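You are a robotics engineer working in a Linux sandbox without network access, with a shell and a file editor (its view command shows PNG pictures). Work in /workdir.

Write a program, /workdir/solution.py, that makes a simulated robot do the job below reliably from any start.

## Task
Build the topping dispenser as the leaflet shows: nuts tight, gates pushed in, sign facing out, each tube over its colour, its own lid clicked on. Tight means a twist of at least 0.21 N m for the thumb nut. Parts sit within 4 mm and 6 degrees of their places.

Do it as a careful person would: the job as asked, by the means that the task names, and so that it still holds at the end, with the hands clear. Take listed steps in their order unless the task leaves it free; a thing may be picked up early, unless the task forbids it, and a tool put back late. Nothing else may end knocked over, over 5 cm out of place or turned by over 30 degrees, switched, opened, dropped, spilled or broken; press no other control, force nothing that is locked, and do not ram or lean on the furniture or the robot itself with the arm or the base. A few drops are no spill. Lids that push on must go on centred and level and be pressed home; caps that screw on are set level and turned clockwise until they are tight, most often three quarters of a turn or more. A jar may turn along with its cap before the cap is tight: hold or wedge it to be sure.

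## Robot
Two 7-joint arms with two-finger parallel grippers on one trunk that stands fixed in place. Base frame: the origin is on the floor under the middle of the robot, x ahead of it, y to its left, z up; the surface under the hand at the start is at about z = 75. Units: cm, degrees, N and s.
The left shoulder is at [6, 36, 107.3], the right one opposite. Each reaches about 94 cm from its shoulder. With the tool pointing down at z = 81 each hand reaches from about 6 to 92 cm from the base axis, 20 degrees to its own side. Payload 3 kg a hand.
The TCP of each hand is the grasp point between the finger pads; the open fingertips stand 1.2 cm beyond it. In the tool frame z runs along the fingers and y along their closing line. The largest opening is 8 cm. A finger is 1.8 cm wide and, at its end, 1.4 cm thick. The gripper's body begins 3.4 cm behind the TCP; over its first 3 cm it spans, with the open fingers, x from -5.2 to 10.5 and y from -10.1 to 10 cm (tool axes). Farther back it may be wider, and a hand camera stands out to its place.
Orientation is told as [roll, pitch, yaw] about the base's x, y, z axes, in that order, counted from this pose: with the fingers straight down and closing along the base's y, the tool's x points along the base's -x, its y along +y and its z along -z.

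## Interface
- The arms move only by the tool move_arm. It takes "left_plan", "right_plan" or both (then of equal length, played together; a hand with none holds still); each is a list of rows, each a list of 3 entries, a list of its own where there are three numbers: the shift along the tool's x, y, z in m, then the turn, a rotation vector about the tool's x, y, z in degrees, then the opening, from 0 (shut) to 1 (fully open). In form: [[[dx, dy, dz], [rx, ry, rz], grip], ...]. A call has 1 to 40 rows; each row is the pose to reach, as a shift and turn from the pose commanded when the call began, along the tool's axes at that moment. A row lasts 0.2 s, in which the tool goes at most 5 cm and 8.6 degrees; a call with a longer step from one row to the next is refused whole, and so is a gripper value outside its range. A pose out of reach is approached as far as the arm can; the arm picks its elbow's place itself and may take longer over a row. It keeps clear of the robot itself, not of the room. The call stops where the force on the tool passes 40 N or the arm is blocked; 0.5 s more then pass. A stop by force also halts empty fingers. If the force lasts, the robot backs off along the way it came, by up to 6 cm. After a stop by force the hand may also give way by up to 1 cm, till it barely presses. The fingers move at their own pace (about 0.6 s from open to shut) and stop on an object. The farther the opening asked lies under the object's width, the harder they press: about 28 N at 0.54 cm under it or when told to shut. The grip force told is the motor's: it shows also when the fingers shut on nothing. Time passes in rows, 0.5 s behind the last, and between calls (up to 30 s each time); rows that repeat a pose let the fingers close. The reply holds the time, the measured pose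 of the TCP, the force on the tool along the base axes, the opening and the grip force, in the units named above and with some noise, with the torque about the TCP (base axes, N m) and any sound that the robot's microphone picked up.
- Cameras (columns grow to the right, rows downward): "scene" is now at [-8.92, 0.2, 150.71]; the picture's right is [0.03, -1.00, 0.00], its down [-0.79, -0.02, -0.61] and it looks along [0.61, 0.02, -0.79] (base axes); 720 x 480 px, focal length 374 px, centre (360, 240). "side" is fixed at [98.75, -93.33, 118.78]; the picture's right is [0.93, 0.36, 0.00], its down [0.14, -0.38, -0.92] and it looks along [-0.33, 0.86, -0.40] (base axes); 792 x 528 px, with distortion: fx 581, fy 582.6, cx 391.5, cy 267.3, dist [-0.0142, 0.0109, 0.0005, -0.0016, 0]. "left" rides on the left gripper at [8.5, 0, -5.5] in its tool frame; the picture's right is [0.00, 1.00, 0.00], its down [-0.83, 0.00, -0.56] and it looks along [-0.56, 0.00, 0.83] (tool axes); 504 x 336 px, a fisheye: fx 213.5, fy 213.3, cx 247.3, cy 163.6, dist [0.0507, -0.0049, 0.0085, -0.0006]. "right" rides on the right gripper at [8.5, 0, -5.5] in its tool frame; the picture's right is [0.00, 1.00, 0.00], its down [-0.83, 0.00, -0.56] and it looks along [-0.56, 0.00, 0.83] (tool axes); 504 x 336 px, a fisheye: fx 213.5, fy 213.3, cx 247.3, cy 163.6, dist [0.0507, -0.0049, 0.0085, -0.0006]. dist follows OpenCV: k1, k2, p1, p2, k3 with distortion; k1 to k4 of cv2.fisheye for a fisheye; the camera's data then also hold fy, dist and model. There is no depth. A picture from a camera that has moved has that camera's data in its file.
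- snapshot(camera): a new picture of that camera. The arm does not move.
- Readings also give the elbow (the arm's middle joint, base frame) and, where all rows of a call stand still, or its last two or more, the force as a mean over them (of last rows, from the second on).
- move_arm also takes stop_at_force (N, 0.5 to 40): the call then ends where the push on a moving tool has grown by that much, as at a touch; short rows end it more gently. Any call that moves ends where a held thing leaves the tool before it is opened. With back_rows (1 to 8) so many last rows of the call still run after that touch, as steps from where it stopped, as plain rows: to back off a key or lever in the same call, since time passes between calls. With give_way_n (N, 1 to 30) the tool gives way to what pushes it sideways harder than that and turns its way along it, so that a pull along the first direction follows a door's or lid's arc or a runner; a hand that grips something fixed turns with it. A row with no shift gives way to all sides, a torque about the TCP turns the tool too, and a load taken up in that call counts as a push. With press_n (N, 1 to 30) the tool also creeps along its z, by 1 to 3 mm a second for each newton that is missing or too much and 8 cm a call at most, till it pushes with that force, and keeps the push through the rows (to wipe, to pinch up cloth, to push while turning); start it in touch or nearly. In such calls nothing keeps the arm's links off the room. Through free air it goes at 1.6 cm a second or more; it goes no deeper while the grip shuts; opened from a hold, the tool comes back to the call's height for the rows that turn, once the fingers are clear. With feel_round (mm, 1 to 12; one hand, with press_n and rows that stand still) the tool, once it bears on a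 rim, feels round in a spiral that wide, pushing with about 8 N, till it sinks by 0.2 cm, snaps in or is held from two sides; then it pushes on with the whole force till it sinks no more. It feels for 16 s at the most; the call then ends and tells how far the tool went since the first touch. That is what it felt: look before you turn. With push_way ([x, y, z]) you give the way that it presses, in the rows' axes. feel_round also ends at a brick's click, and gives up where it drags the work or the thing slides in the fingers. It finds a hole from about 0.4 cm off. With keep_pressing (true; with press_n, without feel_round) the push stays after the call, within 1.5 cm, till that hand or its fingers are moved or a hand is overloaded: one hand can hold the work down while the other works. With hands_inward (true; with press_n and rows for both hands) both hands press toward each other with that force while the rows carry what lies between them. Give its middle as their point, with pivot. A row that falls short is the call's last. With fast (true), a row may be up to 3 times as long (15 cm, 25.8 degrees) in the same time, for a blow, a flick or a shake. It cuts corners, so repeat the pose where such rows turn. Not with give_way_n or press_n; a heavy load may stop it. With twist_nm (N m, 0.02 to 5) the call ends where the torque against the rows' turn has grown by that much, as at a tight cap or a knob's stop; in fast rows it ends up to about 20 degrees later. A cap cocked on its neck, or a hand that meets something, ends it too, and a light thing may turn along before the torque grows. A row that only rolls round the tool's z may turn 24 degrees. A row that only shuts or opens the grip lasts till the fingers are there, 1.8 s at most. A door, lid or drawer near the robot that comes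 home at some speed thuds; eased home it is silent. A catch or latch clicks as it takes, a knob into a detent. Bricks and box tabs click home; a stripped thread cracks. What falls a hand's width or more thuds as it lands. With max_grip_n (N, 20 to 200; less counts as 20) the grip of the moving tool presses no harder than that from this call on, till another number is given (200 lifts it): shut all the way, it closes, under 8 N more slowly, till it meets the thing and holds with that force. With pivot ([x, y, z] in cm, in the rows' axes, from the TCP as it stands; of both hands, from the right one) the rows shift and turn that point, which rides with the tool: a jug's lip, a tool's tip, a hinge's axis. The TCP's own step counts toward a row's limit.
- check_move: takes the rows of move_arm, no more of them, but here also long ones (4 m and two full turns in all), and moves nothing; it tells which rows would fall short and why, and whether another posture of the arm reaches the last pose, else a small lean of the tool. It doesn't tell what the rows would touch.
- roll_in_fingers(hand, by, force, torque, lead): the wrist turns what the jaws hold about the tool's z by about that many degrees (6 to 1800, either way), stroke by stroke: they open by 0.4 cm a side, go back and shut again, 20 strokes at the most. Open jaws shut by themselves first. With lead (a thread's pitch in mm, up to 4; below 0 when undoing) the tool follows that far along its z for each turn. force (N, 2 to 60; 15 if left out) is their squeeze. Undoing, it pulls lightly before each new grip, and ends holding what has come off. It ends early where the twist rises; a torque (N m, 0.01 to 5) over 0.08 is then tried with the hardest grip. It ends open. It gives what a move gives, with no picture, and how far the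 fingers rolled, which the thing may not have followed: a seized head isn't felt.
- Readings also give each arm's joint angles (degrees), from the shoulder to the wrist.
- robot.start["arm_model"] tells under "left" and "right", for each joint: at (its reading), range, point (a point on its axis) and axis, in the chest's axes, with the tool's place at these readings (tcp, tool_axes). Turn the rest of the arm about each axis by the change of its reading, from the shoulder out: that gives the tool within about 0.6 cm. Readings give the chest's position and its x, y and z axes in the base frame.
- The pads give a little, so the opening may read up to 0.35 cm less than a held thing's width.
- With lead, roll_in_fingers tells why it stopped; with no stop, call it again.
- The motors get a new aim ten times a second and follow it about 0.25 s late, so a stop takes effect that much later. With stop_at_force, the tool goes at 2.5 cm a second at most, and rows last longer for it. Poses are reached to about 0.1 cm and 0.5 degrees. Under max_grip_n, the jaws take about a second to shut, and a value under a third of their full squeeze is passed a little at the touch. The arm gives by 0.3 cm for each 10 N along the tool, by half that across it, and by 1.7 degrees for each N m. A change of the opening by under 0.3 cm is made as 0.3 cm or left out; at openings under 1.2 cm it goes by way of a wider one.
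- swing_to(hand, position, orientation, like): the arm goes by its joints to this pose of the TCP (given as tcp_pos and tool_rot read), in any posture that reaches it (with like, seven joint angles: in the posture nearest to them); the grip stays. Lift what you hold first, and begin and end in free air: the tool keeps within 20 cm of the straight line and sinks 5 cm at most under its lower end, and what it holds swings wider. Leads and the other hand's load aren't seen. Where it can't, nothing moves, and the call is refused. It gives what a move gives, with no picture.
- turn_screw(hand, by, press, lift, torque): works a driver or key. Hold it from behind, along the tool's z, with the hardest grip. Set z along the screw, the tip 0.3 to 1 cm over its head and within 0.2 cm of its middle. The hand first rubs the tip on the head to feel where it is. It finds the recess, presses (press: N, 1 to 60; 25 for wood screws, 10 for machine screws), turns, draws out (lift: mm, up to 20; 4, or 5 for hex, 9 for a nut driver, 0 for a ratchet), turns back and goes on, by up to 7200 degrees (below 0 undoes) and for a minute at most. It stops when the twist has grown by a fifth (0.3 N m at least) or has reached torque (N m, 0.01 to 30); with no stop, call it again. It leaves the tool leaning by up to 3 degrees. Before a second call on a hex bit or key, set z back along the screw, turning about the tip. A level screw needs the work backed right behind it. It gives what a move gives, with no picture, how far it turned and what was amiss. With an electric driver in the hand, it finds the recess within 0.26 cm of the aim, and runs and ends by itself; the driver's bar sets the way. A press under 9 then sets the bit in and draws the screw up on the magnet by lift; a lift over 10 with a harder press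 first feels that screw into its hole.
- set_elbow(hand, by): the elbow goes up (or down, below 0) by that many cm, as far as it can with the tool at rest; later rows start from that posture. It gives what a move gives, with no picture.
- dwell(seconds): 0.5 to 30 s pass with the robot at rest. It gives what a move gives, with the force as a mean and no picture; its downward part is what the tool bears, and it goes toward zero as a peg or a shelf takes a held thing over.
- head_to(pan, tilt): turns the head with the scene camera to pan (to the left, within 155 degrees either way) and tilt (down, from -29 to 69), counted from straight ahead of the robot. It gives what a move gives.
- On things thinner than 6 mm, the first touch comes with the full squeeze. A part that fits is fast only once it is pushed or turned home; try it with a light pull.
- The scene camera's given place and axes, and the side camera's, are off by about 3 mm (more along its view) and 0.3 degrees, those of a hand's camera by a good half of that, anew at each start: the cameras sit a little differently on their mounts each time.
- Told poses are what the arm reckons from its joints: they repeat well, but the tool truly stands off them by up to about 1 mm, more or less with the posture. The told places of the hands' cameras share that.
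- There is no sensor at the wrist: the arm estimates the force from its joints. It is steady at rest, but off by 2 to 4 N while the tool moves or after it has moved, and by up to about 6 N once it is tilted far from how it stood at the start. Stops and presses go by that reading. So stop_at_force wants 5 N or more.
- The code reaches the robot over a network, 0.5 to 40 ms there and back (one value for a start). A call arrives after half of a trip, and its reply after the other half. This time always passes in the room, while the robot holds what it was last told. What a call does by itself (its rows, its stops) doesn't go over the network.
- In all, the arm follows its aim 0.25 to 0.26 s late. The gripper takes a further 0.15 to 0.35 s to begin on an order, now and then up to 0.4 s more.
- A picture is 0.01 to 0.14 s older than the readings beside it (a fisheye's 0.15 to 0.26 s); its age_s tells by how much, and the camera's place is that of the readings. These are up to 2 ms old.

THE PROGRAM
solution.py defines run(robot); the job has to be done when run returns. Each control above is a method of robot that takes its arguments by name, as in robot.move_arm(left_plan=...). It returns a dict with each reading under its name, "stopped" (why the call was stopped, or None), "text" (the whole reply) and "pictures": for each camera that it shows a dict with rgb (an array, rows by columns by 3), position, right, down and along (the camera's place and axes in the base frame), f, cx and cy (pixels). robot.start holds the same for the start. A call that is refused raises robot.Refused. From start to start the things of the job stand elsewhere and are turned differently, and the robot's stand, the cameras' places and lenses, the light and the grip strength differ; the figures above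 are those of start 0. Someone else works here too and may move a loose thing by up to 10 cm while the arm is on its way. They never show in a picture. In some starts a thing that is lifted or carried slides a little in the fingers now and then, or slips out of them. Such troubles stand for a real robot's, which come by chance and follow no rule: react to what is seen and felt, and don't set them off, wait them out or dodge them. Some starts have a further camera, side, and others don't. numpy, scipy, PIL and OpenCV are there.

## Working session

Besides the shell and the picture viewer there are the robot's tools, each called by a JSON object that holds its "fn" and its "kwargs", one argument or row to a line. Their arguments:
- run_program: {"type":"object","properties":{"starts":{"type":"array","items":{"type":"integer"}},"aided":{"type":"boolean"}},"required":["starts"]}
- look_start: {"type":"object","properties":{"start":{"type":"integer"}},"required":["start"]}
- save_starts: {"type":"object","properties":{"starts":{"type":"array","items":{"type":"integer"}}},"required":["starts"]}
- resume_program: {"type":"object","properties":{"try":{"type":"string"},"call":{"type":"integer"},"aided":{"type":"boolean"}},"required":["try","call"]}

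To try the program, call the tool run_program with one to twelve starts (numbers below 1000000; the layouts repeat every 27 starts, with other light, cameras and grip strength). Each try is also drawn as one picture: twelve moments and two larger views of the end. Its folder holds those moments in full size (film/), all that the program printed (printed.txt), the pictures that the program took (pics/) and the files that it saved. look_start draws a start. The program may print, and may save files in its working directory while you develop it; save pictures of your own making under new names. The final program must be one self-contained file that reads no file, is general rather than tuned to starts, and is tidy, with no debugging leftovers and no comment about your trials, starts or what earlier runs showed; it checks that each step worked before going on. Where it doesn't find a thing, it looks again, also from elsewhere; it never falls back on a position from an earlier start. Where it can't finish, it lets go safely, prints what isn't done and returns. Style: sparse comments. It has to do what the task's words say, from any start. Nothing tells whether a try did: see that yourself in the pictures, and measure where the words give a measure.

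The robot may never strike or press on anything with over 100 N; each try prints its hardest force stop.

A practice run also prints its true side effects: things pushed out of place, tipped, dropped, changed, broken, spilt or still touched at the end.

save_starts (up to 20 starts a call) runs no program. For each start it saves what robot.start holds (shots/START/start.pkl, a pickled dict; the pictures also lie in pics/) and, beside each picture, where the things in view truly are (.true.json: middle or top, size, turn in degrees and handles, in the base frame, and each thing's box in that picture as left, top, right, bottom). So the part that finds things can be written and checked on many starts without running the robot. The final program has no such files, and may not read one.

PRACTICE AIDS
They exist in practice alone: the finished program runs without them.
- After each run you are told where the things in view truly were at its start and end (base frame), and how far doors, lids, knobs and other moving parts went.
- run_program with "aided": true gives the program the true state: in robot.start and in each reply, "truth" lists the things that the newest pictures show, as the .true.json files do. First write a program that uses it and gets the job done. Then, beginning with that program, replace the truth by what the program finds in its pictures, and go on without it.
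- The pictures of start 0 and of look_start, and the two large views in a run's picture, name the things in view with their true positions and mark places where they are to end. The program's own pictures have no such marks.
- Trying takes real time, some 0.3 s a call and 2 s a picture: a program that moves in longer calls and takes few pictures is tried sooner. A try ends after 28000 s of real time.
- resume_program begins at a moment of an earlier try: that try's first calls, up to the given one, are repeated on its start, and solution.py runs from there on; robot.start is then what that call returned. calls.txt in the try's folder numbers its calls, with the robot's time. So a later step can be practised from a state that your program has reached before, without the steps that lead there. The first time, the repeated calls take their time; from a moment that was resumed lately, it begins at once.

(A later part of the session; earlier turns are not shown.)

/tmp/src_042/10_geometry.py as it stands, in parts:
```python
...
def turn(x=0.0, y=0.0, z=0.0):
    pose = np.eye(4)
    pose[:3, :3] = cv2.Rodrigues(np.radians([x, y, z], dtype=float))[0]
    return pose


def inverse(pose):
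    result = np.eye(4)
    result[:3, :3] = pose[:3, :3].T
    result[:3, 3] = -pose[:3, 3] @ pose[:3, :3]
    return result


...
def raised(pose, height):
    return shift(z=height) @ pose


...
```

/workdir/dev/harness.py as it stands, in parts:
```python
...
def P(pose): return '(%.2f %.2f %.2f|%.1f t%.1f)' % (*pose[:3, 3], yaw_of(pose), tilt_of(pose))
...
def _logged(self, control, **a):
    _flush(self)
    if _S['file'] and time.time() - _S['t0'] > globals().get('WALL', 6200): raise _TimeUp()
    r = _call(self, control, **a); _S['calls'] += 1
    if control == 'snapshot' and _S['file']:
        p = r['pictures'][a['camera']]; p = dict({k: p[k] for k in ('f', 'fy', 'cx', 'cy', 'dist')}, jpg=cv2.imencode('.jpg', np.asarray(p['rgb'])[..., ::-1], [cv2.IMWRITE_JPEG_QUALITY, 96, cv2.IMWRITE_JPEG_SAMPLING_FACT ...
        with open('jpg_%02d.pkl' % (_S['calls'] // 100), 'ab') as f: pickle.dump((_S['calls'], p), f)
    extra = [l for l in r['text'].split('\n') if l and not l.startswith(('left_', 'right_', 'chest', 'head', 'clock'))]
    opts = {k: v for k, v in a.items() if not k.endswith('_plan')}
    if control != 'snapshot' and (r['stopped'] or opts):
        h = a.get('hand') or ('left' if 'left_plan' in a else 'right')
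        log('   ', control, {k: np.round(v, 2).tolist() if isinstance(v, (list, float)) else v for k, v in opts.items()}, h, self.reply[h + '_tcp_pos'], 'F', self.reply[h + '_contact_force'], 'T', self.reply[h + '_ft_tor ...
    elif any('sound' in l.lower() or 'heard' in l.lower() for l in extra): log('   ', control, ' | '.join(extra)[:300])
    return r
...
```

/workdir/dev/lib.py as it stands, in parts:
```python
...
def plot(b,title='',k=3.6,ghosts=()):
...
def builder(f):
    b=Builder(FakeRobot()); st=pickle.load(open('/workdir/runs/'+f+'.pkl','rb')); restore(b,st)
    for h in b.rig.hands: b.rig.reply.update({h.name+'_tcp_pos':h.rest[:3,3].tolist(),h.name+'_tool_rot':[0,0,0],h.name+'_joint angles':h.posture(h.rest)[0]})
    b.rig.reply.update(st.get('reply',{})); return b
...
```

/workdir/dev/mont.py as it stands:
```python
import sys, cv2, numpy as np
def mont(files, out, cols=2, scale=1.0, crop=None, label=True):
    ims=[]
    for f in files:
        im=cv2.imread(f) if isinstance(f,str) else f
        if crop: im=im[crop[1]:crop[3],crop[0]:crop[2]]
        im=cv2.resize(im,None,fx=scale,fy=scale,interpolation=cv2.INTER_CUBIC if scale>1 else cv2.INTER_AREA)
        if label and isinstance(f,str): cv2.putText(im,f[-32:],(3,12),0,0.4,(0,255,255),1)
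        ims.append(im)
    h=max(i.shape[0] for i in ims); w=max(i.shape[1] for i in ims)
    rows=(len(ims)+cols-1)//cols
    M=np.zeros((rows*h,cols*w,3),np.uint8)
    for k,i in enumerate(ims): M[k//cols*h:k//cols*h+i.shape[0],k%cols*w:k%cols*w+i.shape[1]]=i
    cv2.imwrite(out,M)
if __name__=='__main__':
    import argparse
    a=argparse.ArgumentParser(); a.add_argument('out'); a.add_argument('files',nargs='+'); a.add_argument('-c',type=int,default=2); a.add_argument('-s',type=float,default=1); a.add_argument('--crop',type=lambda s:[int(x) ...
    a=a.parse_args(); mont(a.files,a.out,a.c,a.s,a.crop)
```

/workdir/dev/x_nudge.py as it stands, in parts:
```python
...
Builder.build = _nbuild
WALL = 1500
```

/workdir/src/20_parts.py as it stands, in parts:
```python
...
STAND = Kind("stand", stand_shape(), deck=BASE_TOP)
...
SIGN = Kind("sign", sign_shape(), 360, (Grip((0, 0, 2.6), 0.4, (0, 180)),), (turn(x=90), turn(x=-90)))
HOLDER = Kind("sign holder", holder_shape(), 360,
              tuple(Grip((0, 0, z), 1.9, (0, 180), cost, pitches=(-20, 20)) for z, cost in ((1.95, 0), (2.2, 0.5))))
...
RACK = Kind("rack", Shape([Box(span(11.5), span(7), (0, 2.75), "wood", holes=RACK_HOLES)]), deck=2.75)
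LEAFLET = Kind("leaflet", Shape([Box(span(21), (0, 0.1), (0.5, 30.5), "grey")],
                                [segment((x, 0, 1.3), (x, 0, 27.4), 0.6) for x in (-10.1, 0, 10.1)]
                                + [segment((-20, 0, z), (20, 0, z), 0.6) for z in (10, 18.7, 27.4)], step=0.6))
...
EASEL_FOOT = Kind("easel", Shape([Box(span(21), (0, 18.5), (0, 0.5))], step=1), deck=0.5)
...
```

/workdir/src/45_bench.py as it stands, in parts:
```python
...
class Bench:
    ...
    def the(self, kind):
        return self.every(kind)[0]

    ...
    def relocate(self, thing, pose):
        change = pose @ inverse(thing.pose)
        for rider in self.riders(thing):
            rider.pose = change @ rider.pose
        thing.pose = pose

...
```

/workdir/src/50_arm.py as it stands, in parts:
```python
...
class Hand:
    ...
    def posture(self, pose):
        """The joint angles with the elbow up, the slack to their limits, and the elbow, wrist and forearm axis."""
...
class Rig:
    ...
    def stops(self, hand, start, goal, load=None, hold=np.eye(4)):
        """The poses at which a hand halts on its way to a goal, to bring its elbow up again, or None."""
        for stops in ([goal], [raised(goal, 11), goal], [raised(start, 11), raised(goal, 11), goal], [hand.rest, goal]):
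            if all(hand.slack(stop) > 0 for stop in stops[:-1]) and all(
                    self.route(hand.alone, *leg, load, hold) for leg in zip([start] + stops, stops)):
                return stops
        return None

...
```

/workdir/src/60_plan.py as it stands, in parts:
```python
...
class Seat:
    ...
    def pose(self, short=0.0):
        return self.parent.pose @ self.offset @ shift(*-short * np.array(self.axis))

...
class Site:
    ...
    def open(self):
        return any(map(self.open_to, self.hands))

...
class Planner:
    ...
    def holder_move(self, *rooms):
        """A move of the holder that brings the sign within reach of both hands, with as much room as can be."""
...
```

```bash
cd /workdir && sed -i "s/globals().get('WALL', 6200)/globals().get('TIME_CAP', 6200)/" dev/harness.py && sed -i 's/^WALL = 1500/TIME_CAP = 1500/' dev/x_nudge.py && tail -30 runs/042_start134/log.txt | cut -c1-220; ls runs/042_start134 | head -50 | tr '\n' ' '; cat dev/dry.py | head -80; cat dev/lib.py
```

```text
[764 3592s]   refit tube (63.16 4.96 87.44|88.1 t0.0) [ 0.09  0.    0.    0.    0.   -0.  ] 0.52
[765 3594s]     move_arm {'max_grip_n': 200, 'stop_at_force': 12} right [63.19, 5.02, 98.94] F [1.3, -0.5, 1.8] T [-0.09, 0.18, -0.02] gap 5.56 right joints allow a turn about the tool's z of: [130.0, -230.0]
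[767 3604s]     move_arm {'stop_at_force': 7} right [63.2, 5.02, 97.71] F [2.2, -3.1, 2.0] T [0.11, 0.21, 0.03] gap 5.56 right joints allow a turn about the tool's z of: [130.0, -220.0] | stopped in row 10 (right hand): 
[767 3604s]   short 0.45
[768 3620s]     move_arm {'stop_at_force': 22} right [63.18, 5.05, 97.56] F [-1.3, -2.7, 22.5] T [0.06, 0.02, 0.16] gap 5.56 right joints allow a turn about the tool's z of: [130.0, -230.0]
[768 3620s]   pushed 0.30
[769 3626s]     move_arm {'max_grip_n': 200} right [63.25, 5.05, 97.51] F [1.6, -1.4, 1.9] T [0.03, 0.22, 0.05] gap 6.76 right joints allow a turn about the tool's z of: [130.0, -220.0]
[771 3628s]   seated [-0.07 -0.06 -0.02 -0.35  0.16 -0.  ] 0.64
[773 3631s]     move_arm {'max_grip_n': 200} right [63.15, 4.95, 101.43] F [1.0, -0.3, 2.1] T [-0.08, 0.2, -0.06] gap 0.00 right joints allow a turn about the tool's z of: [170.0, -190.0]
[775 3657s]     move_arm {'stop_at_force': 28} right [63.22, 5.06, 98.37] F [0.6, 0.1, 5.5] T [0.0, 0.05, 0.07] gap 0.00 right joints allow a turn about the tool's z of: [170.0, -190.0] | heard: snap | stopped in row 35 
[776 3660s]   touched -0.07
[776 3660s]   pressed -0.07 heard: snap
[776 3660s] STEP 21 sign
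[779 3666s]     move_arm {'max_grip_n': 200} left [63.59, -2.64, 107.95] F [-0.8, -0.2, 0.3] T [-0.07, -0.09, 0.02] gap 8.00 left joints allow a turn about the tool's z of: [220.0, -120.0]
[786 3678s]     swing_to {'hand': 'left', 'position': [46.0, 42.45, 112.0], 'orientation': [0, 0, 0], 'like': [-9.2, -27.08, 0.0, 138.24, -0.0, 68.84, -9.2]} left [45.99, 42.45, 112.03] F [-0.8, -0.9, 1.2] T [0.05, 0.03,
[788 3681s]     move_arm {'max_grip_n': 200} right [63.63, -2.69, 107.87] F [1.0, -1.7, 1.5] T [0.15, 0.18, 0.0] gap 8.00 right joints allow a turn about the tool's z of: [120.0, -230.0]
[793 3689s]     set_elbow {'hand': 'right', 'by': 15} right [63.65, -2.66, 107.97] F [1.2, -1.2, 1.0] T [0.1, 0.19, -0.02] gap 8.00 right hand out of reach, approached as far as the arm can: row 1
[793 3689s]    elbow [ 1.42 -2.21 -0.21] [ 14.   21.9  19.4  88.8  -7.8  70.9 -65.4]
[794 3693s]   refit stand (63.60 -2.70 75.00|87.7 t0.0) [-0.07 -0.    0.    0.    0.   -0.16] 0.53
[794 3694s]   refit bridge (62.82 -2.73 84.40|87.7 t0.0) [0.05 0.   0.   0.   0.   0.26] 0.41
[800 3705s]   refit sign holder (65.67 -32.50 75.00|-58.7 t0.0) [ 0.   -0.02  0.    0.    0.   -0.09] 0.46
[800 3705s]   labels [np.float64(-0.5529182264323104), np.float64(-0.00604384768718049)]
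[800 3705s]   refit sign (65.73 -32.52 75.60|121.4 t0.0) [0.09 0.01 0.   0.   0.   0.  ] 0.49
[800 4457s]  take sign holder (65.67 -32.50 75.00|121.3 t0.0) right Grip(centre=(0, 0, 1.95), width=1.9, yaws=(0, 180), cost=0, play=1.6, pitches=(-20, 20), rough=False, slant=(0, 0, 0)) lean 10 6.40
[800 4471s]   no way True
[800 5150s]  take sign holder (65.67 -32.50 75.00|121.3 t0.0) right Grip(centre=(0, 0, 1.95), width=1.9, yaws=(0, 180), cost=0, play=1.6, pitches=(-20, 20), rough=False, slant=(0, 0, 0)) lean 10 12.40
[800 5170s]   no way True
[800 5621s]  take sign holder (65.67 -32.50 75.00|121.3 t0.0) right Grip(centre=(0, 0, 1.95), width=1.9, yaws=(0, 180), cost=0, play=1.6, pitches=(-20, 20), rough=False, slant=(0, 0, 0)) lean 10 18.40
[800 5631s]   no way True
[800 5631s] TROUBLE there is no way to take the sign holder
jpg_00.pkl jpg_01.pkl jpg_02.pkl jpg_03.pkl jpg_04.pkl jpg_05.pkl jpg_06.pkl jpg_07.pkl jpg_08.pkl log.txt pics printed.txt solution.py state_01.pkl state_02.pkl state_03.pkl state_04.pkl state_05.pkl state_06.pkl state_07.pkl state_08.pkl state_09.pkl state_10.pkl state_11.pkl state_12.pkl state_13.pkl state_14.pkl state_15.pkl state_16.pkl state_17.pkl state_18.pkl state_19.pkl state_20.pkl state_21.pkl views.pkl """dry.py STATE|layout...: runs the planning and motion logic on a kinematic stand-in, with perfect sight."""
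exec(open('/workdir/dev/lib.py').read())
VERB='-v' in sys.argv; _S['quiet']=not VERB
class Dry(FakeRobot):
    def answer(s,**k): return dict(stopped=None,text='',**k)
    def put(s,h,pose,q):
        s.rig.reply.update({h.name+'_tcp_pos':pose[:3,3].copy(),h.name+'_tool_rot':Rotation.from_matrix((pose@FINGERS_DOWN)[:3,:3]).as_euler('xyz',True),h.name+'_joint angles':q})
    def move_arm(s,**a):
        s.calls+=1
        for h in s.rig.hands:
            rows=a.get(h.name+'_plan')
            if not rows: continue
            p0=last=h.pose; q=h.reading('joint angles')
            for d,r,g in rows:
                pose=p0@shift(*np.array(d)*100)@turn(*r); dd,da=apart(last,pose); last=pose; s.rows+=1
                assert dd<5 and da<8.6,('long row',dd,da)
                for _ in range(2):
                    tool,pts,ax=h.chain(q); J=np.vstack([np.radians(np.cross(ax,tool[:3,3]-pts)).T,ax.T]); q=q+J.T@np.linalg.solve(J@J.T+1e-4*np.eye(6),difference(tool,pose))
                s.put(h,pose,q); T=[s.rig.bench.wall]+s.rig.bench.others(h.load,*[t for t in s.rig.bench.every(SIGN) if s.rig.other(h).load is t])
                if dd>.01 or da>.1:
                    own=h.balls(pose,h.gap,(pts[3],pts[4],ax[4]*np.sign(ax[4]@(pts[4]-pts[3])))); rm=s.rig.rooms(own,T)
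                    if rm.min()<-.05 and not (g==0 and T[rm.argmin()].kind in (STAND,*LIDS) and not h.load) and T[rm.argmin()].kind is not SIGN: log('HIT',T[rm.argmin()].kind.name,rm.min(),own[(T[rm.argmin()].distance(own[:,:3])-own[:,3]).argmin(),3],h.gap,[(f.name,f.lineno) for f in traceback.extract_stack()[4:-3]]); s.hits[(_S['step'],T[rm.argmin()].kind.name)]=round(min(rm.min(),s.hits.get((_S['step'],T[rm.argmin()].kind.name),0)),1)
            s.rig.reply[h.name+'_finger_gap']=g*8 if g else s.width
        return s.answer()
    def set_elbow(s,hand,by):
        h=s.rig.hands[hand=='right']; s.put(h,h.pose,np.array(h.posture(h.pose)[0])); return s.answer()
    def swing_to(s,hand,**a): return s.set_elbow(hand,0)
    def roll_in_fingers(s,hand,**a): s.rig.reply[hand+'_finger_gap']=3.75; return {'stopped':'torque asked for','text':'','fingers rolled':2200}
    def dwell(s,**a): return s.answer()
Rig.call=_call; Rig.look=lambda s,h:None
Worker.refit=lambda *a,**k:True; Worker.check_hold=lambda *a,**k:None; examine=lambda kind,pose,*a,**k:Thing(kind,pose)
exec(open('/workdir/dev/dry_stubs.py').read())
def dry(name):
    R=_S['R']=Dry(); R.calls=R.rows=0; R.hits={}; t0=time.time(); _S['step']=-1
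    if '/' in name: B=builder(name); first=int(name[-2:])
    else:
        B=Builder(FakeRobot()); b=B.bench=B.rig.bench=bench(name); B.planner=Planner(B.rig); first=1
        if not b.every(SIGN): b.things.append(Thing(SIGN,b.the(HOLDER).pose@IN_HOLDER))
        sg=[t for t in truth(name) if 'sign' in t['name']][0]
        if abs(wrapped(yaw_of(b.the(HOLDER).pose)-sg['yaw']))>90: b.the(HOLDER).pose=b.the(HOLDER).pose@turn(z=180)
        b.the(SIGN).pose=b.the(HOLDER).pose@IN_HOLDER; b.the(SIGN).parent=b.the(HOLDER)
        for t in b.things:
            if t.kind in SMALL+LARGE and tilt_of(t.pose)<5: t.pose[2,3]=75+(.65 if t.pose[2,3]>75.35 else 0)
    R.rig=B.rig; B.rig.robot=R
    if '/' not in name:
        for h in B.rig.hands: R.put(h,h.rest,np.array(h.posture(h.rest)[0]))
    out='ok'; notes=R.notes=[]
    for k,(nm,step) in enumerate(B.steps()):
        if k<first or k>LAST: continue
        _S['step']=k; log('STEP',k,nm); tag=name.split('/')[-1].split('_')[0]
        if tag!='state' and not os.environ.get('NOSAVE'): pickle.dump(_state(B),open('/workdir/runs/dry/%s_%02d.pkl'%(tag,k),'wb'))
        try: B.persist(step)
        except Trouble as e:
            out='FAIL %d %s: %s [%s]'%(k,nm,e,' '.join(f.name for f in traceback.extract_tb(e.__traceback__)[2:]))
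            if VERB: traceback.print_exc()
            break
    print(name,out,'calls',R.calls,'rows',R.rows,'%.0fs'%(time.time()-t0),' '.join(notes),' '.join('!%d:%s%.1f'%(a,b,v) for (a,b),v in R.hits.items()),flush=True); return B
LAST=int(os.environ.get('LAST',99))
if __name__=='__main__':
    for n in sys.argv[1:]:
        if n[0]!='-': B=dry(n)
import os; os.environ.update(OPENBLAS_NUM_THREADS="1")
import sys,glob,json,time; sys.path.insert(0,'/workdir/dev')
from cam import load
from mont import mont
for _f in sorted(glob.glob('/workdir/src/[0-9]*.py')): exec(compile(open(_f).read(),_f,'exec'))
exec(open('/workdir/dev/harness.py').read())
NAMES={'dispenser stand':STAND,'crumb tray':TRAY,'dispenser bridge':BRIDGE,'topping sign':SIGN,'topping cup':CUP,'valve body':VALVE,'slide gate':GATE,'chocolate chip tube':TUBE,'sprinkle tube':TUBE,'pistachio tube':TUBE}
def truth(s):
    th=[]
    for f in sorted(glob.glob(f'/workdir/shots/{s}/pics/*.true.json')):
        for t in json.load(open(f))['things']:
            if not any(u['name']==t['name'] and u.get('centre')==t.get('centre') for u in th): th.append(t)
    return th
MOUNT=shift(8.5,0,-5.5)@turn(y=-34.2)@turn(z=90)
def fview(f,gap=8.):
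    p=load(f); told=np.eye(4); told[:3]=np.column_stack([p[k] for k in("right","down","along","position")])
    m=shift(*([-.11,-.03,.03] if 'left' in f else [.04,.02,.06]))@MOUNT
    v=View(p,told@inverse(m),m,gap); v.name=f; return v
def sviews(s):
    vs=[fview(f) for f in sorted(glob.glob(f'/workdir/runs/008_start{s}/pics/*t.png')+glob.glob(f'/workdir/runs/01[01]_start{s}/pics/*t.png')) if '000_' not in f]
    for h in('left','right'):
        own=[v for v in vs if h in v.name]; align_with_fingertips(own); g=np.median([v.grey for v in own],0)
        for v in own: v.grey=g
    return vs
SS=(0,1,2,4,5,9,12,14,18,21,23,26)
def bench(s): return undump(pickle.load(open(f'/workdir/benches/{s}.pkl','rb')))
COL={'stand':(0,0,0),'crumb tray':(150,150,150),'bridge':(60,150,200),'cup':(200,200,200),'thumb nut':(40,40,40),'valve body':(200,120,80),'slide gate':(0,120,255),'tube':(160,60,160),'brown lid':(30,60,100),'pink lid':(180,130,255),'green lid':(40,170,40),'rack':(110,190,220),'leaflet':(215,235,215),'easel':(190,215,190),'table':(240,240,240),'wall':(100,100,100)}
def plot(b,title='',k=3.6,ghosts=()):
    c=b.table.pose[:2,3]; W,H=int(128*k),int(86*k); im=np.full((H,W,3),255,'u1')
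    px=lambda p:np.round(np.stack([W/2-(p[...,1]-c[1])*k,H/2-(p[...,0]-c[0])*k],-1)).astype('i4')
    for t in [b.table,b.wall]+b.every(EASEL_FOOT)+[t for t in b.things if t.kind is not EASEL_FOOT]:
        for h in t.kind.shape.hulls: cv2.fillConvexPoly(im,cv2.convexHull(px(apply(t.pose,h))),COL.get(t.kind.name,(0,0,220)))
        if t.kind is STAND: cv2.line(im,*map(tuple,px(apply(t.pose,[(-9,-5,0),(9,-5,0)])).tolist()),(255,255,255),1)
    for t in ghosts: cv2.polylines(im,[cv2.convexHull(px(apply(t.pose,t.kind.shape.hulls[0])))],True,(0,0,255))
    for y in(-36,36): cv2.circle(im,tuple(px(np.array([6,y])).tolist()),int(80*k),(255,180,180))
    cv2.putText(im,str(title),(20,18),0,.6,(0,0,255),2); return im
class FakeRobot:
    Refused=KeyError
    def __init__(s): s.start=pickle.load(open('/workdir/shots/0/start.pkl','rb'))
def offline(b):
    rig=Rig(FakeRobot()); rig.bench=b
    for h in rig.hands: rig.reply[h.name+'_tcp_pos']=h.rest[:3,3].tolist(); rig.reply[h.name+'_tool_rot']=[0,0,0]
    return rig,Planner(rig)
def records(run):
    d=glob.glob(f'/workdir/runs/{run}')[0]; out={}
    with open(d+'/views.pkl','rb') as f:
        while True:
            try: r=pickle.load(f)
            except EOFError: break
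            r['dir']=d; out[r['call']]=r
    return out
def unpickled(f):
    with open(f,'rb') as f:
        while True:
            try: yield pickle.load(f)
            except EOFError: return
@lru_cache(3)
def _jpgs(f): return dict(unpickled(f))
def rview(r):
    p=dict(_jpgs(r['dir']+'/jpg_%02d.pkl'%(r['call']//100))[r['call']]); p['rgb']=cv2.imdecode(np.frombuffer(p['jpg'],'u1'),1)[...,::-1]
    v=View(p,r['tool'],r['mount'],r['gap'],r['grey']); v.truth=p['truth']
    return v,(undump(r['things']) if r['things'] else None)
def grid(v,pose,axis,at,a0,a1,b0,b1,s,gamma=1.,tick=1.):
    i,j={'z':(0,1),'y':(0,2),'x':(1,2)}[axis]; a,b=np.meshgrid(np.arange(a0,a1,1/s),np.arange(b1,b0,-1/s)); Q=np.full(a.shape+(3,),float(at)); Q[...,i]=a; Q[...,j]=b
    im=cv2.remap(v.rgb[...,::-1].copy(),v.project(apply(pose,Q)).astype('f4'),None,cv2.INTER_CUBIC); im=(255*np.clip(im/255,0,1)**gamma).astype('u1')
    A,B=[np.arange(np.ceil(l/tick)*tick,h,tick) for l,h in((a0,a1),(b0,b1))]
    for a in A:
        for b in B: cv2.circle(im,(int(round((a-a0)*s)),int(round((b1-b)*s))),1,(0,0,255),-1)
        cv2.putText(im,'%g'%a,(int((a-a0)*s)-4,10),0,0.35,(0,0,255))
    for b in B: cv2.putText(im,'%g'%b,(0,int((b1-b)*s)+3),0,0.35,(0,0,255))
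    return im
def builder(f):
    b=Builder(FakeRobot()); st=pickle.load(open('/workdir/runs/'+f+'.pkl','rb')); restore(b,st)
    for h in b.rig.hands: b.rig.reply.update({h.name+'_tcp_pos':h.rest[:3,3].tolist(),h.name+'_tool_rot':[0,0,0],h.name+'_joint angles':h.posture(h.rest)[0]})
    b.rig.reply.update(st.get('reply',{})); return b
def why(S,n=6):
    """best near-misses of a site"""
    rig=S.rig; out=[]
    for p,g,h in itertools.product(PITCHES,S.grips,rig.hands):
        for y in g.yaws if g.pitches[0]<=p<=g.pitches[1] else ():
            for sy in S.turns:
                t=sy@tool_on_part(g,y,p)
                if lean_of(t)>S.most_lean+3 or h.slack(t)<-3: continue
                own=h.balls(t,g.width+g.play); r=rig.rooms(own,S.things); o=rig.other(h); ap=rig.rooms(np.vstack([coarse(own)+(0,0,z,0) for z in range(0,26,3)]),rig.bench.tall)
                m={'slack':h.slack(t)-.4,'slack12':h.slack(raised(t,12))-.4,'table':over_table(own)-.1,'self':rig.rooms(own,[S.part])[0]-.1,S.things[r.argmin()].kind.name:r.min()-.35,'arms':rig.arms_apart({h:raised(t,12),o:o.rest})-3,'app_'+rig.bench.tall[ap.argmin()].kind.name:ap.min()-.2}
                out.append((-sum(min(v,0) for v in m.values()),'%s %s y%d p%d lean%.0f yaw%.0f '%(h.name,np.round(g.centre,1),y,p,lean_of(t),yaw_of(t))+' '.join('%s%.1f'%kv for kv in m.items() if kv[1]<0)))
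    print(S.part.kind.name,P(S.part.pose),sum(o[0]==0 for o in out),'open'); [print('  ',o[1]) for o in sorted(out)[:n]]
```

```bash
cd /workdir && cat src/50_arm.py
```

```text
# ---------------------------------------------------------------- arms

FINGERS_DOWN = np.diag([-1.0, 1.0, -1.0, 1.0])
UPPER_ARM, FOREARM, FOREARM_KINK = 32.66, 39.28, np.radians(12.1)
WRIST_OFFSET, FLANGE_TO_TCP = 8.8, 21.0
FOREARM_BALLS = np.array([(0, 0, 5.7), (0, 4, 5.7), (0, 8, 6), (5, 9, 4.8), (10, 8, 4.6), (15, 6.5, 5), (19, 3.5, 6.2),
                          (23, 0, 6.5), (29, 0, 6.5)])  # back from the wrist, toward the side link, radius
ARM_BALLS = 18
JOINT_MARGINS = (8, 8, 8, 2, 8, 8, 6)
RISES = np.array([0, 3, 6, 10, 15, 21, 28])
BULGES = (0, -0.2, 0.2, -0.4, 0.4)
FULLY_OPEN, FINGERTIP = 8.0, 1.2
GENTLE, FIRM = 20, 200
PICTURE_AGE = 0.4


def pointing_down(position, yaw=0.0, pitch=0.0, roll=0.0):
    return shift(*position) @ turn(z=yaw) @ turn(y=pitch) @ turn(x=roll) @ FINGERS_DOWN


def lean_of(tool):
    return 180 - tilt_of(tool)


def balls(points, radius):
    return np.column_stack([points, np.full(len(points), radius)])


@lru_cache(maxsize=None)
def hand_balls(gap):
    """The hand and the last link as balls (x, y, z, radius) in the tool frame."""
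    body = [Box(span(2.2), span(10), (-5, -3.5)), Box(span(2.9), span(10), (-10.5, -5.5)),
            Box((-5.1, -3), span(1.5), (-7.7, -4.1)), Box((7.5, 10.4), span(1.4), (-8, -4.7)),
            Box((3, 8), span(1), (-10, -7.5))]
    parts = [balls(solid.skin(1.0), 0.3) for solid in body]
    for side in SIDES:
        for thickness, z in ((1.4, (-0.9, 1.2)), (1.9, (-1.9, -1.3)), (2.5, (-3.4, -2.2))):
            parts.append(balls(Box(span(0.9), (side * gap / 2, side * (gap / 2 + thickness)), z).skin(0.5), 0))
    parts += [balls([(0, 0, z) for z in (-13, -17, -21, -25)], 5), balls([(-5, 5 * side, -12.6) for side in SIDES], 2.5)]
    return np.vstack(parts)


def coarse(own):
    """Fewer and larger balls for an arm."""
    return np.vstack([own[:-ARM_BALLS:7] + (0, 0, 0, 0.5), own[-ARM_BALLS:]])


def clearance(first, second):
    return (cdist(first[:, :3], second[:, :3]) - first[:, 3:] - second[:, 3]).min()


def over_table(own):
    return (own[:, 2] - own[:, 3]).min() - TABLE_Z


def bulged(path, bulge):
    return [shift(*bulge * np.sin(np.pi * k / len(path))) @ pose for k, pose in enumerate(path, 1)]


class Hand:
    """One arm: its readings, what it holds and where it can go."""

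    def __init__(self, rig, name):
        self.rig, self.name = rig, name
        self.side = 1 if name == "left" else -1
        self.shoulder = np.array(rig.reply["chest position"]) + (6, 36 * self.side, 0)
        self.opening = FULLY_OPEN
        picture, told = rig.reply["pictures"][name], np.eye(4)
        told[:3] = np.column_stack([picture[key] for key in ("right", "down", "along", "position")])
        self.mount = inverse(self.pose) @ told
        self.grey = self.load = self.hold = self.grip = None
        self.failures, self.alone = [], {self: np.eye(4)}
        self.model = {key: np.array(value, float) for key, value in rig.robot.start["arm_model"][name].items()}

    def reading(self, key):
        return np.array(self.rig.reply[f"{self.name}_{key}"], float)

    @property
    def pose(self):
        roll, pitch, yaw = self.reading("tool_rot")
        return pointing_down(self.reading("tcp_pos"), yaw, pitch, roll)

    @property
    def gap(self):
        return float(self.reading("finger_gap"))

    @property
    def rest(self):
        outward = self.side * self.rig.bench.table.pose[1, 3] + TABLE_HALF[1] - 16
        return pointing_down((46, self.side * np.clip(outward, 37, 50), 112))

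    def posture(self, pose):
        """The joint angles with the elbow up, the slack to their limits, and the elbow, wrist and forearm axis."""
        along = pose[:3, 2]
        flange = pose[:3, 3] - FLANGE_TO_TCP * along
        crank = unit((flange - self.shoulder) * (1, 1, 0))
        for _ in range(3):
            offset = flange - WRIST_OFFSET * crank - self.shoulder
            reach, out = np.linalg.norm(offset), unit(offset * (1, 1, 0))
            corner = np.arccos(np.clip((FOREARM ** 2 + reach ** 2 - UPPER_ARM ** 2) / (2 * FOREARM * reach), -1, 1))
            dip = corner - np.arcsin(offset[2] / reach)
            bend = np.arctan2(-along[2], along @ out) - dip - FOREARM_KINK
            slope = dip + FOREARM_KINK + min(bend - 0.2, 0)
            forearm = np.cos(slope) * out - np.sin(slope) * UP
            crank = unit(forearm - along * (forearm @ along))
        wrist = self.shoulder + offset
        elbow = wrist + FOREARM * (np.sin(dip) * UP - np.cos(dip) * out)
        left = np.array([-out[1], out[0], 0])
        lift = np.degrees(np.arctan2((elbow - self.shoulder) @ out, elbow[2] - self.shoulder[2])) - 14.6
        twist = np.degrees(np.arctan2(along @ left, -along @ (np.sin(slope) * out + np.cos(slope) * UP)))
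        roll = np.degrees(np.arctan2(-crank @ pose[:3, 1], -crank @ pose[:3, 0]))
        joints = [-self.side * np.degrees(np.arctan2(out[1], out[0])), lift, 0, 90 + np.degrees(slope) - lift,
                  -self.side * twist, np.degrees(np.arccos(forearm @ along)), wrapped(self.side * roll + 45) - 45]
        slack = min(71.7 - reach, reach - 23.5, (np.degrees(bend) - 10) / 3, (80 - abs(twist)) / 5,
                    (140 - joints[5]) / 3, (154 - abs(joints[6] + 45)) / 4)
        return joints, slack, (elbow, wrist, forearm)

    def slack(self, pose):
        return self.posture(pose)[1]

    def chain(self, joints):
        """The tool's pose, and a point and the axis of each joint."""
        frame, points, axes = shift(*self.rig.reply["chest position"]), [], []
        for point, axis, angle in zip(self.model["point"], self.model["axis"], joints - self.model["at"]):
            points.append(apply(frame, point))
            axes.append(frame[:3, :3] @ axis)
            frame = frame @ shift(*point) @ turn(*axis * angle) @ shift(*-point)
        tool = shift(*self.model["tcp"])
        tool[:3, :3] = self.model["tool_axes"].T
        return frame @ tool, np.array(points), np.array(axes)

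    def follow(self, path):
        """The arm's places along a path as the robot's least joint motion leads it, or None near a limit.

        At a joint's limit the robot would throw its elbow aside.
        """
        joints, arms = self.reading("joint angles"), []
        if max(apart(self.pose, path[0])) > 10:
            joints = np.array(self.posture(path[0])[0])
        low, high = self.model["range"].T
        margins = np.minimum(JOINT_MARGINS, np.minimum(joints - low, high - joints) - 1.5).clip(-0.5)
        for pose in path:
            for _ in range(2 if arms else 6):
                tool, points, axes = self.chain(joints)
                jacobian = np.vstack([np.radians(np.cross(axes, tool[:3, 3] - points)).T, axes.T])
                joints = joints + jacobian.T @ np.linalg.solve(jacobian @ jacobian.T + 1e-4 * np.eye(6),
                                                               difference(tool, pose))
            if (np.minimum(joints - low, high - joints) < margins).any():
                return None
            arms.append((points[3], points[4], axes[4] * np.sign(axes[4] @ (points[4] - points[3]))))
        return arms

    def balls(self, pose, gap, arm=None):
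        elbow, wrist, forearm = arm or self.posture(pose)[2]
        aside = self.side * unit(np.cross(pose[:3, 2], forearm))
        link = np.column_stack([wrist + FOREARM_BALLS[:, :2] @ [-forearm, aside], FOREARM_BALLS[:, 2]])
        hand = hand_balls(round(gap, 1)).copy()
        hand[:, :3] = apply(pose, hand[:, :3])
        return np.vstack([hand, link, balls(elbow + np.outer((-5, 0, 5), unit(np.cross(wrist - elbow, forearm))), 7.3)])


class Passage:
    """A frame's way to a goal. The team tells where each tool is in that frame, and the hold where the load is."""

    def __init__(self, rig, team, start, goal, load, hold):
        self.rig, self.team, self.start, self.goal = rig, team, start, goal
        carried = [load, *rig.bench.riders(load)] if load else []
        self.things = [rig.bench.wall, *rig.bench.others(*carried)]
        self.least_slack = min(0, self.slack(start) - 0.2, self.slack(goal) - 0.2)
        self.cargo, self.lowest = np.zeros((0, 3)), TABLE_Z + 14.5
        if load:
            skins = [apply(hold @ inverse(load.pose), thing.surface(300)) for thing in carried]
            self.cargo = np.vstack(skins)
            hang = max(pose[2, 3] - apply(pose, self.cargo)[:, 2].min() for pose in (start, goal))
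            self.lowest = TABLE_Z + 2 + max(hang, np.ptp(apply(start, skins[0])[:, 2]) - 0.3 if len(team) == 1 else 0)

    def slack(self, pose):
        return min(hand.slack(pose @ offset) for hand, offset in self.team.items())

    def room(self, pose, arms=(None, None), level=True):
        tools = {hand: pose @ offset for hand, offset in self.team.items()}
        own = [hand.balls(tools[hand], max(hand.gap, hand.opening), arm) + (0, 0, 0, 0.01 * level)
               for hand, arm in zip(tools, arms)]
        own.append(balls(apply(pose, self.cargo), 0.01))
        return min(*self.rig.rooms(np.vstack(own), self.things), self.rig.arms_apart(tools))

    def passes(self, before, pose, arms, need, level):
        space, midway = self.room(pose, arms, level), nudged(before, difference(before, pose) / 2)
        return space > need and (space == 3 or self.room(midway, arms, level) > need)

    def free(self, up, across, down):
        path = [self.start] + up + across + down
        if min(map(self.slack, path)) <= self.least_slack:
            return False
        arms = [hand.follow([pose @ offset for pose in path]) for hand, offset in self.team.items()]
        if not all(arms):
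            return False
        states = list(zip(path, zip(*arms)))
        aloft = min(self.room(*states[k]) for k in (len(up), -len(down) - 1))
        needs = ([(min(0.2, self.room(*states[0], False) - 0.3), False)] * len(up)
                 + [(np.clip(aloft - 0.3, 0.2, 1.2), True)] * len(across)
                 + [(np.clip(self.room(*states[-1], False) - 0.3, 0, 0.2), False)] * len(down))
        return all(self.passes(before, *state, *need) for before, state, need in zip(path, states[1:], needs))

    def rise(self, pose, height):
        way = between(pose, raised(pose, max(height - pose[2, 3], 0)), 2.6 / len(self.team), 7)
        return list(itertools.takewhile(lambda each: self.slack(each) > self.least_slack + 0.1, [pose] + way))

    def level_way(self):
        """A way up, across and down that keeps clear of everything, or None."""
        home, pace = np.mean([hand.shoulder[:2] for hand in self.team], axis=0) * 0.6 + (56, 0), 1 / len(self.team)
        for detour, height, long_way in itertools.product((0, 0.4, 1), self.lowest + RISES, (0, 1)):
            up, down = self.rise(self.start, height), self.rise(self.goal, height)[::-1]
            across = between(up[-1], down[0], (2.8 if detour else 3.8) * pace, 7.5 * pace, long_way)
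            if detour:
                bulge = ((*home, height) - across[len(across) // 2][:3, 3]) * (detour, detour, 1)
                across = bulged(across + across[-1:] * int(np.linalg.norm(bulge) * 2 - len(across)), bulge)
            if self.free(up[1:], across, down[1:]):
                return up[1:] + across + down[1:]
        return None

    def floor(self, pose):
        """The least height at which a pose has room, also for a load that has slid down a little."""
        need = min(self.room(pose) - 0.3, 2.2)
        lower = (raised(pose, height - pose[2, 3]) for height in np.arange(self.lowest, pose[2, 3], 1.5))
        height = next((low for low in lower if self.slack(low) > self.least_slack and self.room(low) > need), pose)[2, 3]
        return min(height + min((height - self.lowest) / 4, 1.5), pose[2, 3])

    def sagging(self, track):
        """The way up, across and down under a level track that rises as late and sinks as early as it can."""
        heights = np.array([self.start[2, 3], *map(self.floor, track), self.goal[2, 3]])
        heights = np.minimum(np.maximum.accumulate(heights), np.maximum.accumulate(heights[::-1])[::-1])
        corners = [raised(pose, height - pose[2, 3]) for pose, height in zip(track, heights[1:])]
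        return (through([self.start, corners[0]], 2.6, 7), through(corners, 0.6, 1.1)[::-7][::-1],
                through([corners[-1], self.goal], 2.6, 7))

    def hazard(self, path):
        edges = sum(not on_table(self.rig.bench.table, pose[:3, 3], 8) for pose in path)
        return 3 * edges + sum(np.clip(pose[2, 3] - self.lowest, 0.3, 8) for pose in path)

    def low_way(self):
        """A way on which the load would have little to fall and is off the table's edges, or None."""
        path = self.level_way()
        if path is None:
            return None
        top, aside = max(pose[2, 3] for pose in path), np.cross(UP, (self.goal - self.start)[:3, 3])
        level = [raised(pose, top - pose[2, 3]) for pose in [self.start] + path]
        track = through(level, 2, 4)
        ways = [self.sagging(level[:1] + bulged(track, share * aside)) for share in BULGES if track and top > self.lowest + 2]
        return next((sum(way, []) for way in sorted(ways, key=lambda way: self.hazard(sum(way, []))) if self.free(*way)), path)


class Rig:
    """The robot: its plain moves, its pictures and its ways round the things on the bench."""

    def __init__(self, robot):
        self.robot, self.reply = robot, dict(robot.start)
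        self.hands = [Hand(self, "left"), Hand(self, "right")]
        self.bench, self.lost, self.heard = None, [], ""

    def other(self, hand):
        return self.hands[hand is self.hands[0]]

    def call(self, control, **arguments):
        try:
            reply = getattr(self.robot, control)(**arguments)
        except self.robot.Refused as refusal:
            raise Trouble(f"{control} was refused: {refusal}") from None
        self.reply.update(reply)
        self.heard += "".join(line for line in reply["text"].splitlines() if line.startswith("heard"))
        for hand in self.hands:
            if hand.load:
                self.bench.relocate(hand.load, hand.pose @ hand.hold)
        return reply

    def plans(self, paths):
        length, plans = max(map(len, paths.values())), {}
        for hand, path in paths.items():
            back = inverse(hand.pose)
            steps = [back @ path[min(k, len(path) - 1)] for k in range(length)]
            plans[f"{hand.name}_plan"] = [[(step[:3, 3] / 100).tolist(), rotvec(step).tolist(),
                                           float(np.clip(hand.opening / FULLY_OPEN, 0, 1))] for step in steps]
        return plans

    def safe(self, hand, path, room):
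        """Whether a path keeps the joints off their limits and the arm off the tall things."""
        arms = hand.follow(path)
        if not arms or not self.bench:
            return bool(arms)
        rooms = [self.rooms(hand.balls(pose, 0, arm)[-ARM_BALLS:], self.bench.tall).min() for pose, arm in zip(path, arms)]
        return min(rooms) > min(room, rooms[0] - 0.2)

    def play(self, paths, **options):
        """Runs the hands along their paths. Tells whether a touch that was asked for has ended the move."""
        for hand, path in paths.items():
            if not self.safe(hand, [hand.pose] + path, 0.2):
                self.raise_elbow(hand, 0)
                if not self.safe(hand, [hand.pose] + path, -0.4):
                    hand.failures.append(path[-1])
                    raise Trouble("a move wouldn't be safe for the arm")
        for first in range(0, max(map(len, paths.values())), 40):
            part = {hand: path[first:first + 40] or [hand.pose] for hand, path in paths.items()}
            reply = self.call("move_arm", **self.plans(part), **options)
            stopped = reply["stopped"]
            for hand in paths:
                if hand.load and (hand.gap < 0.35 * hand.grip.width or "left the tool" in (stopped or "")):
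                    self.bench.drop(hand.load)
                    self.lost.append(hand.load)
                    hand.load = None
                    raise Trouble(f"the {self.lost[-1].kind.name} has slipped")
            if "out of reach" in reply["text"]:
                raise Trouble("a pose was out of reach")
            if stopped and not options:
                raise Trouble(f"a move was stopped: {stopped}")
            if stopped:
                return True
        return False

    def move(self, hand, goal, step=2.5, **options):
        return self.play({hand: between(hand.pose, goal, step, 7)}, **options)

    def settle_at(self, hand, goal, points=((0, 0, 0),), way=UP):
        """Moves to a pose, and again till some points in the tool frame are on their lines along the way."""
        for tolerance in (0.05, 0.05, 0.06, 0.07, 0.08, 0.1):
            self.move(hand, goal)
            error = np.linalg.norm(np.cross(apply(hand.pose, points) - apply(goal, points), way), axis=1).max()
            if error < tolerance:
                break
        if tolerance > 0.07: log("   settle", tolerance, error)  #DEV

    def set_jaws(self, hand, opening, squeeze=FIRM):
        hand.opening = min(opening, FULLY_OPEN)
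        if all(self.play({hand: [hand.pose] * 3}, max_grip_n=squeeze) for _ in range(3)):
            raise Trouble("the fingers are blocked")

    def carry(self, team, path, **options):
        return self.play({hand: [pose @ offset for pose in path] for hand, offset in team.items()}, **options)

    def look(self, hand):
        time.sleep(PICTURE_AGE)
        picture = self.call("snapshot", camera=hand.name)["pictures"][hand.name]
        view = View(picture, hand.pose, hand.mount, hand.gap, hand.grey)
        view.carried = [(hand.load.kind.shape, hand.load.pose)] if hand.load else []
        return view

    def rooms(self, own, things):
        """The distances of some balls, up to 3 cm, from each thing. Those of the fingers count threefold."""
        rooms = np.full(len(things), 3.0)
        for k, thing in enumerate(things):
            offsets = own[:, :3] - thing.centre
            near = own[np.einsum("ij,ij->i", offsets, offsets) < (thing.kind.shape.radius + own[:, 3] + 3) ** 2]
            if len(near):
                rooms[k] = ((thing.distance(near[:, :3]) - near[:, 3]) * np.where(near[:, 3], 1, 3)).min(initial=3)
        return rooms

    def free_above(self, own, things, room):
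        """Whether some balls have room on their way straight up."""
        return all(self.rooms(own + (0, 0, height, 0), things).min() > room for height in spread(0, 12, 1.2))

    def arms_apart(self, poses):
        return clearance(*[coarse(hand.balls(poses.get(hand, hand.pose), hand.opening)) for hand in self.hands])

    def route(self, team, start, goal, load=None, hold=np.eye(4)):
        return Passage(self, team, start, goal, load, hold).level_way()

    def stops(self, hand, start, goal, load=None, hold=np.eye(4)):
        """The poses at which a hand halts on its way to a goal, to bring its elbow up again, or None."""
        for stops in ([goal], [raised(goal, 11), goal], [raised(start, 11), raised(goal, 11), goal], [hand.rest, goal]):
            if all(hand.slack(stop) > 0 for stop in stops[:-1]) and all(
                    self.route(hand.alone, *leg, load, hold) for leg in zip([start] + stops, stops)):
                return stops
        return None

    def raise_elbow(self, hand, tolerance=0.7):
        upright = hand.posture(hand.pose)[2]
        if (upright[0][2] - hand.chain(hand.reading("joint angles"))[1][3, 2] > tolerance
                and self.rooms(hand.balls(hand.pose, 0)[-ARM_BALLS:], [self.bench.wall, *self.bench.things]).min() > 0.5):
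            self.call("set_elbow", hand=hand.name, by=15)
            log("   elbow", hand.chain(hand.reading("joint angles"))[1][3] - upright[0], hand.reading("joint angles"))  #DEV

    def travel(self, hand, goal, opening=None):
        self.raise_elbow(hand)
        for stop in self.stops(hand, hand.pose, goal, hand.load, hand.hold) or [goal]:
            passage = Passage(self, hand.alone, hand.pose, stop, hand.load, hand.hold)
            path = passage.low_way() if hand.load else passage.level_way()
            if hand.load and path: log("  carry", [int(p[2, 3] - passage.lowest + 0.5) for p in path], [int(p[2, 3] - passage.lowest + 0.5) for p in passage.level_way()] if _S["file"] is None else "")  #DEV
            if path is None:
                raise Trouble(f"the {hand.name} hand has no free way")
            self.play({hand: path + [stop]})
            self.raise_elbow(hand)
        if opening not in (None, hand.opening):
            self.set_jaws(hand, opening)

    def park(self, hand):
        if max(apart(hand.pose, hand.rest)) > 3:
            self.travel(hand, hand.rest)
        if np.abs(hand.reading("joint angles") - hand.posture(hand.rest)[0]).max() > 15:
            self.straighten(hand, hand.rest[:3, 3])

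    def straighten(self, hand, position):
        """Points the tool straight down in free air, with the elbow up."""
        self.call("swing_to", hand=hand.name, position=position.tolist(), orientation=[0, 0, 0],
                  like=[float(angle) for angle in hand.posture(pointing_down(position))[0]])

    def make_ready(self, hand):
        """Gets the other arm out of the way, and straightens this one if its elbow has wandered."""
        self.park(self.other(hand))
        if abs(hand.reading("joint angles")[2]) > 25:
            self.park(hand)
```

```bash
cd /workdir && cat dev/dry_stubs.py; cat > /tmp/a.py <<'E'
exec(open('/workdir/dev/lib.py').read())
B=builder('042_start134/state_21'); b=B.bench; pl=B.planner; rig=B.rig
for t in b.things:
    if t.kind in (STAND,HOLDER,SIGN,LEAFLET,EASEL_FOOT,RACK): print(t.kind.name,P(t.pose))
print('wall',P(b.wall.pose))
cv2.imwrite('/tmp/m.png',plot(b,'134',k=6))
E
python /tmp/a.py; grep -E "stand \(|^\[[0-9]+ [0-9]+s\]  stand" runs/042_start134/log.txt | head -5
```

```text
_take=Worker.take
def _t(s,thing,plan):
    def p():
        g=plan()
        if g: s.rig.robot.width=g.grip.width
        return g
    return _take(s,thing,p)
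Worker.take=_t
_relay=Worker.relay
def _r(s,thing,plan): s.rig.robot.notes.append('relay:%d:%s'%(_S['step'],thing.kind.name.split()[-1])); return _relay(s,thing,plan)
Worker.relay=_r
Worker.look_round=lambda *a:[]
Builder.read_sign=lambda *a:None
Builder.squeeze=lambda s,team,sign:100*(15-abs(list(team.values())[0][0,3]))
_dp=Builder.draw_post
def _d(s,draw):
    side,course=draw.side,draw.course; s.rig.robot.width=1.8; a=s.bench.the(STAND).pose; ok=_dp(s,draw); b=s.bench.the(STAND).pose
    s.rig.robot.notes.append('%s%.0f/%.0f'%(course.__name__[0],np.linalg.norm(post_of(a,side)-post_of(b,side)),apart(a,b)[1])); return ok
Builder.draw_post=_d
_log=log
def log(*a):
    if a[0]=='TROUBLE' or a[0]=='  no way': _S['R'].notes.append('<%d:%s>'%(_S['step'],str(a[1])[-22:]))
    _log(*a)
Worker.sticking_out=lambda *a:0
Rig.look=lambda s,h:type('V',(),dict(sees=lambda *a:np.zeros(1)))()
if os.environ.get('ONCE'): ATTEMPTS=1
leaflet (42.46 2.37 75.00|90.9 t30.0)
easel (42.46 2.37 75.00|90.9 t0.0)
stand (63.68 -2.70 75.00|87.8 t0.0)
rack (54.52 30.98 75.00|85.0 t0.0)
sign holder (65.67 -32.48 75.00|-58.6 t0.0)
sign (65.70 -32.45 75.60|-58.5 t0.0)
wall (61.61 58.45 75.00|-0.1 t0.0)
[34 145s]   refit stand (63.53 -2.70 75.00|87.9 t0.0) [ 0.08  0.03  0.    0.    0.   -0.04] 0.55
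[163 853s]   refit stand (63.60 -2.68 75.00|87.9 t0.0) [-0.    0.03  0.    0.    0.   -0.05] 0.55
[194 1020s]   refit stand (63.57 -2.73 75.00|87.9 t0.0) [-0.03 -0.05  0.    0.    0.    0.04] 0.52
[217 1189s]   refit stand (63.57 -2.73 75.00|87.9 t0.0) [ 0. -0.  0.  0.  0.  0.] 0.50
[219 1194s]   refit stand (63.57 -2.73 75.00|87.9 t0.0) [-0. -0.  0.  0.  0.  0.] 0.46
```

View /tmp/m.png

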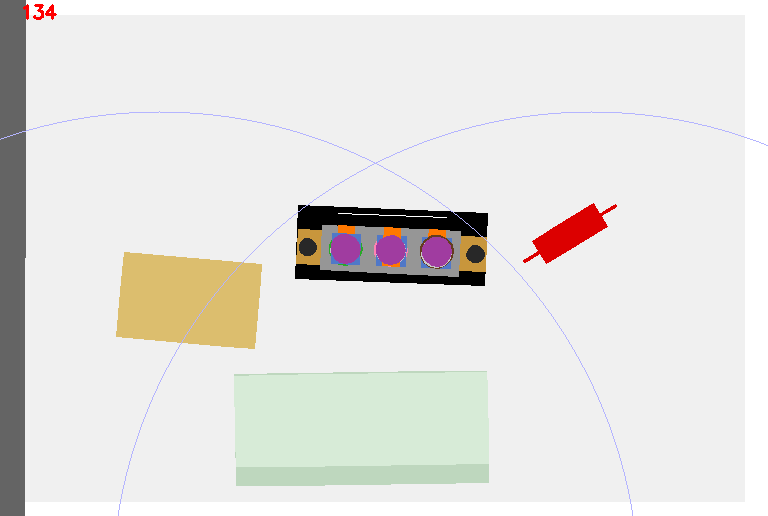

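```bash
cd /workdir && cat > /tmp/a.py <<'E'
exec(open('/workdir/dev/lib.py').read())
B=builder('042_start134/state_21'); b=B.bench; pl=B.planner; rig=B.rig
h=b.the(HOLDER); b.relocate(h,h.pose@turn(z=180))
import cProfile,pstats
for room in (1.5,.9,.7,.4):
    t=time.time(); pr=cProfile.Profile(); pr.enable(); g=pl.holder_move(room); pr.disable(); print(room,g and (P(g.goal),g.hand.name,P(h.pose@g.take),P(g.goal@inverse(g.hold))),time.time()-t,flush=True)
    if room==1.5: pstats.Stats(pr).sort_stats('cumtime').print_stats(12)
    if g:
        hand=g.hand; tool=h.pose@g.take; end=g.goal@inverse(g.hold)
        print(hand.posture(tool)[:2],hand.posture(end)[:2])
        print(bool(rig.stops(hand,raised(tool,12),raised(end,6),h,g.hold)))
E
timeout 560 python /tmp/a.py 2>&1 | cut -c1-200 | grep -v '^$'
```

```text
1.5 None 202.01772165298462
```

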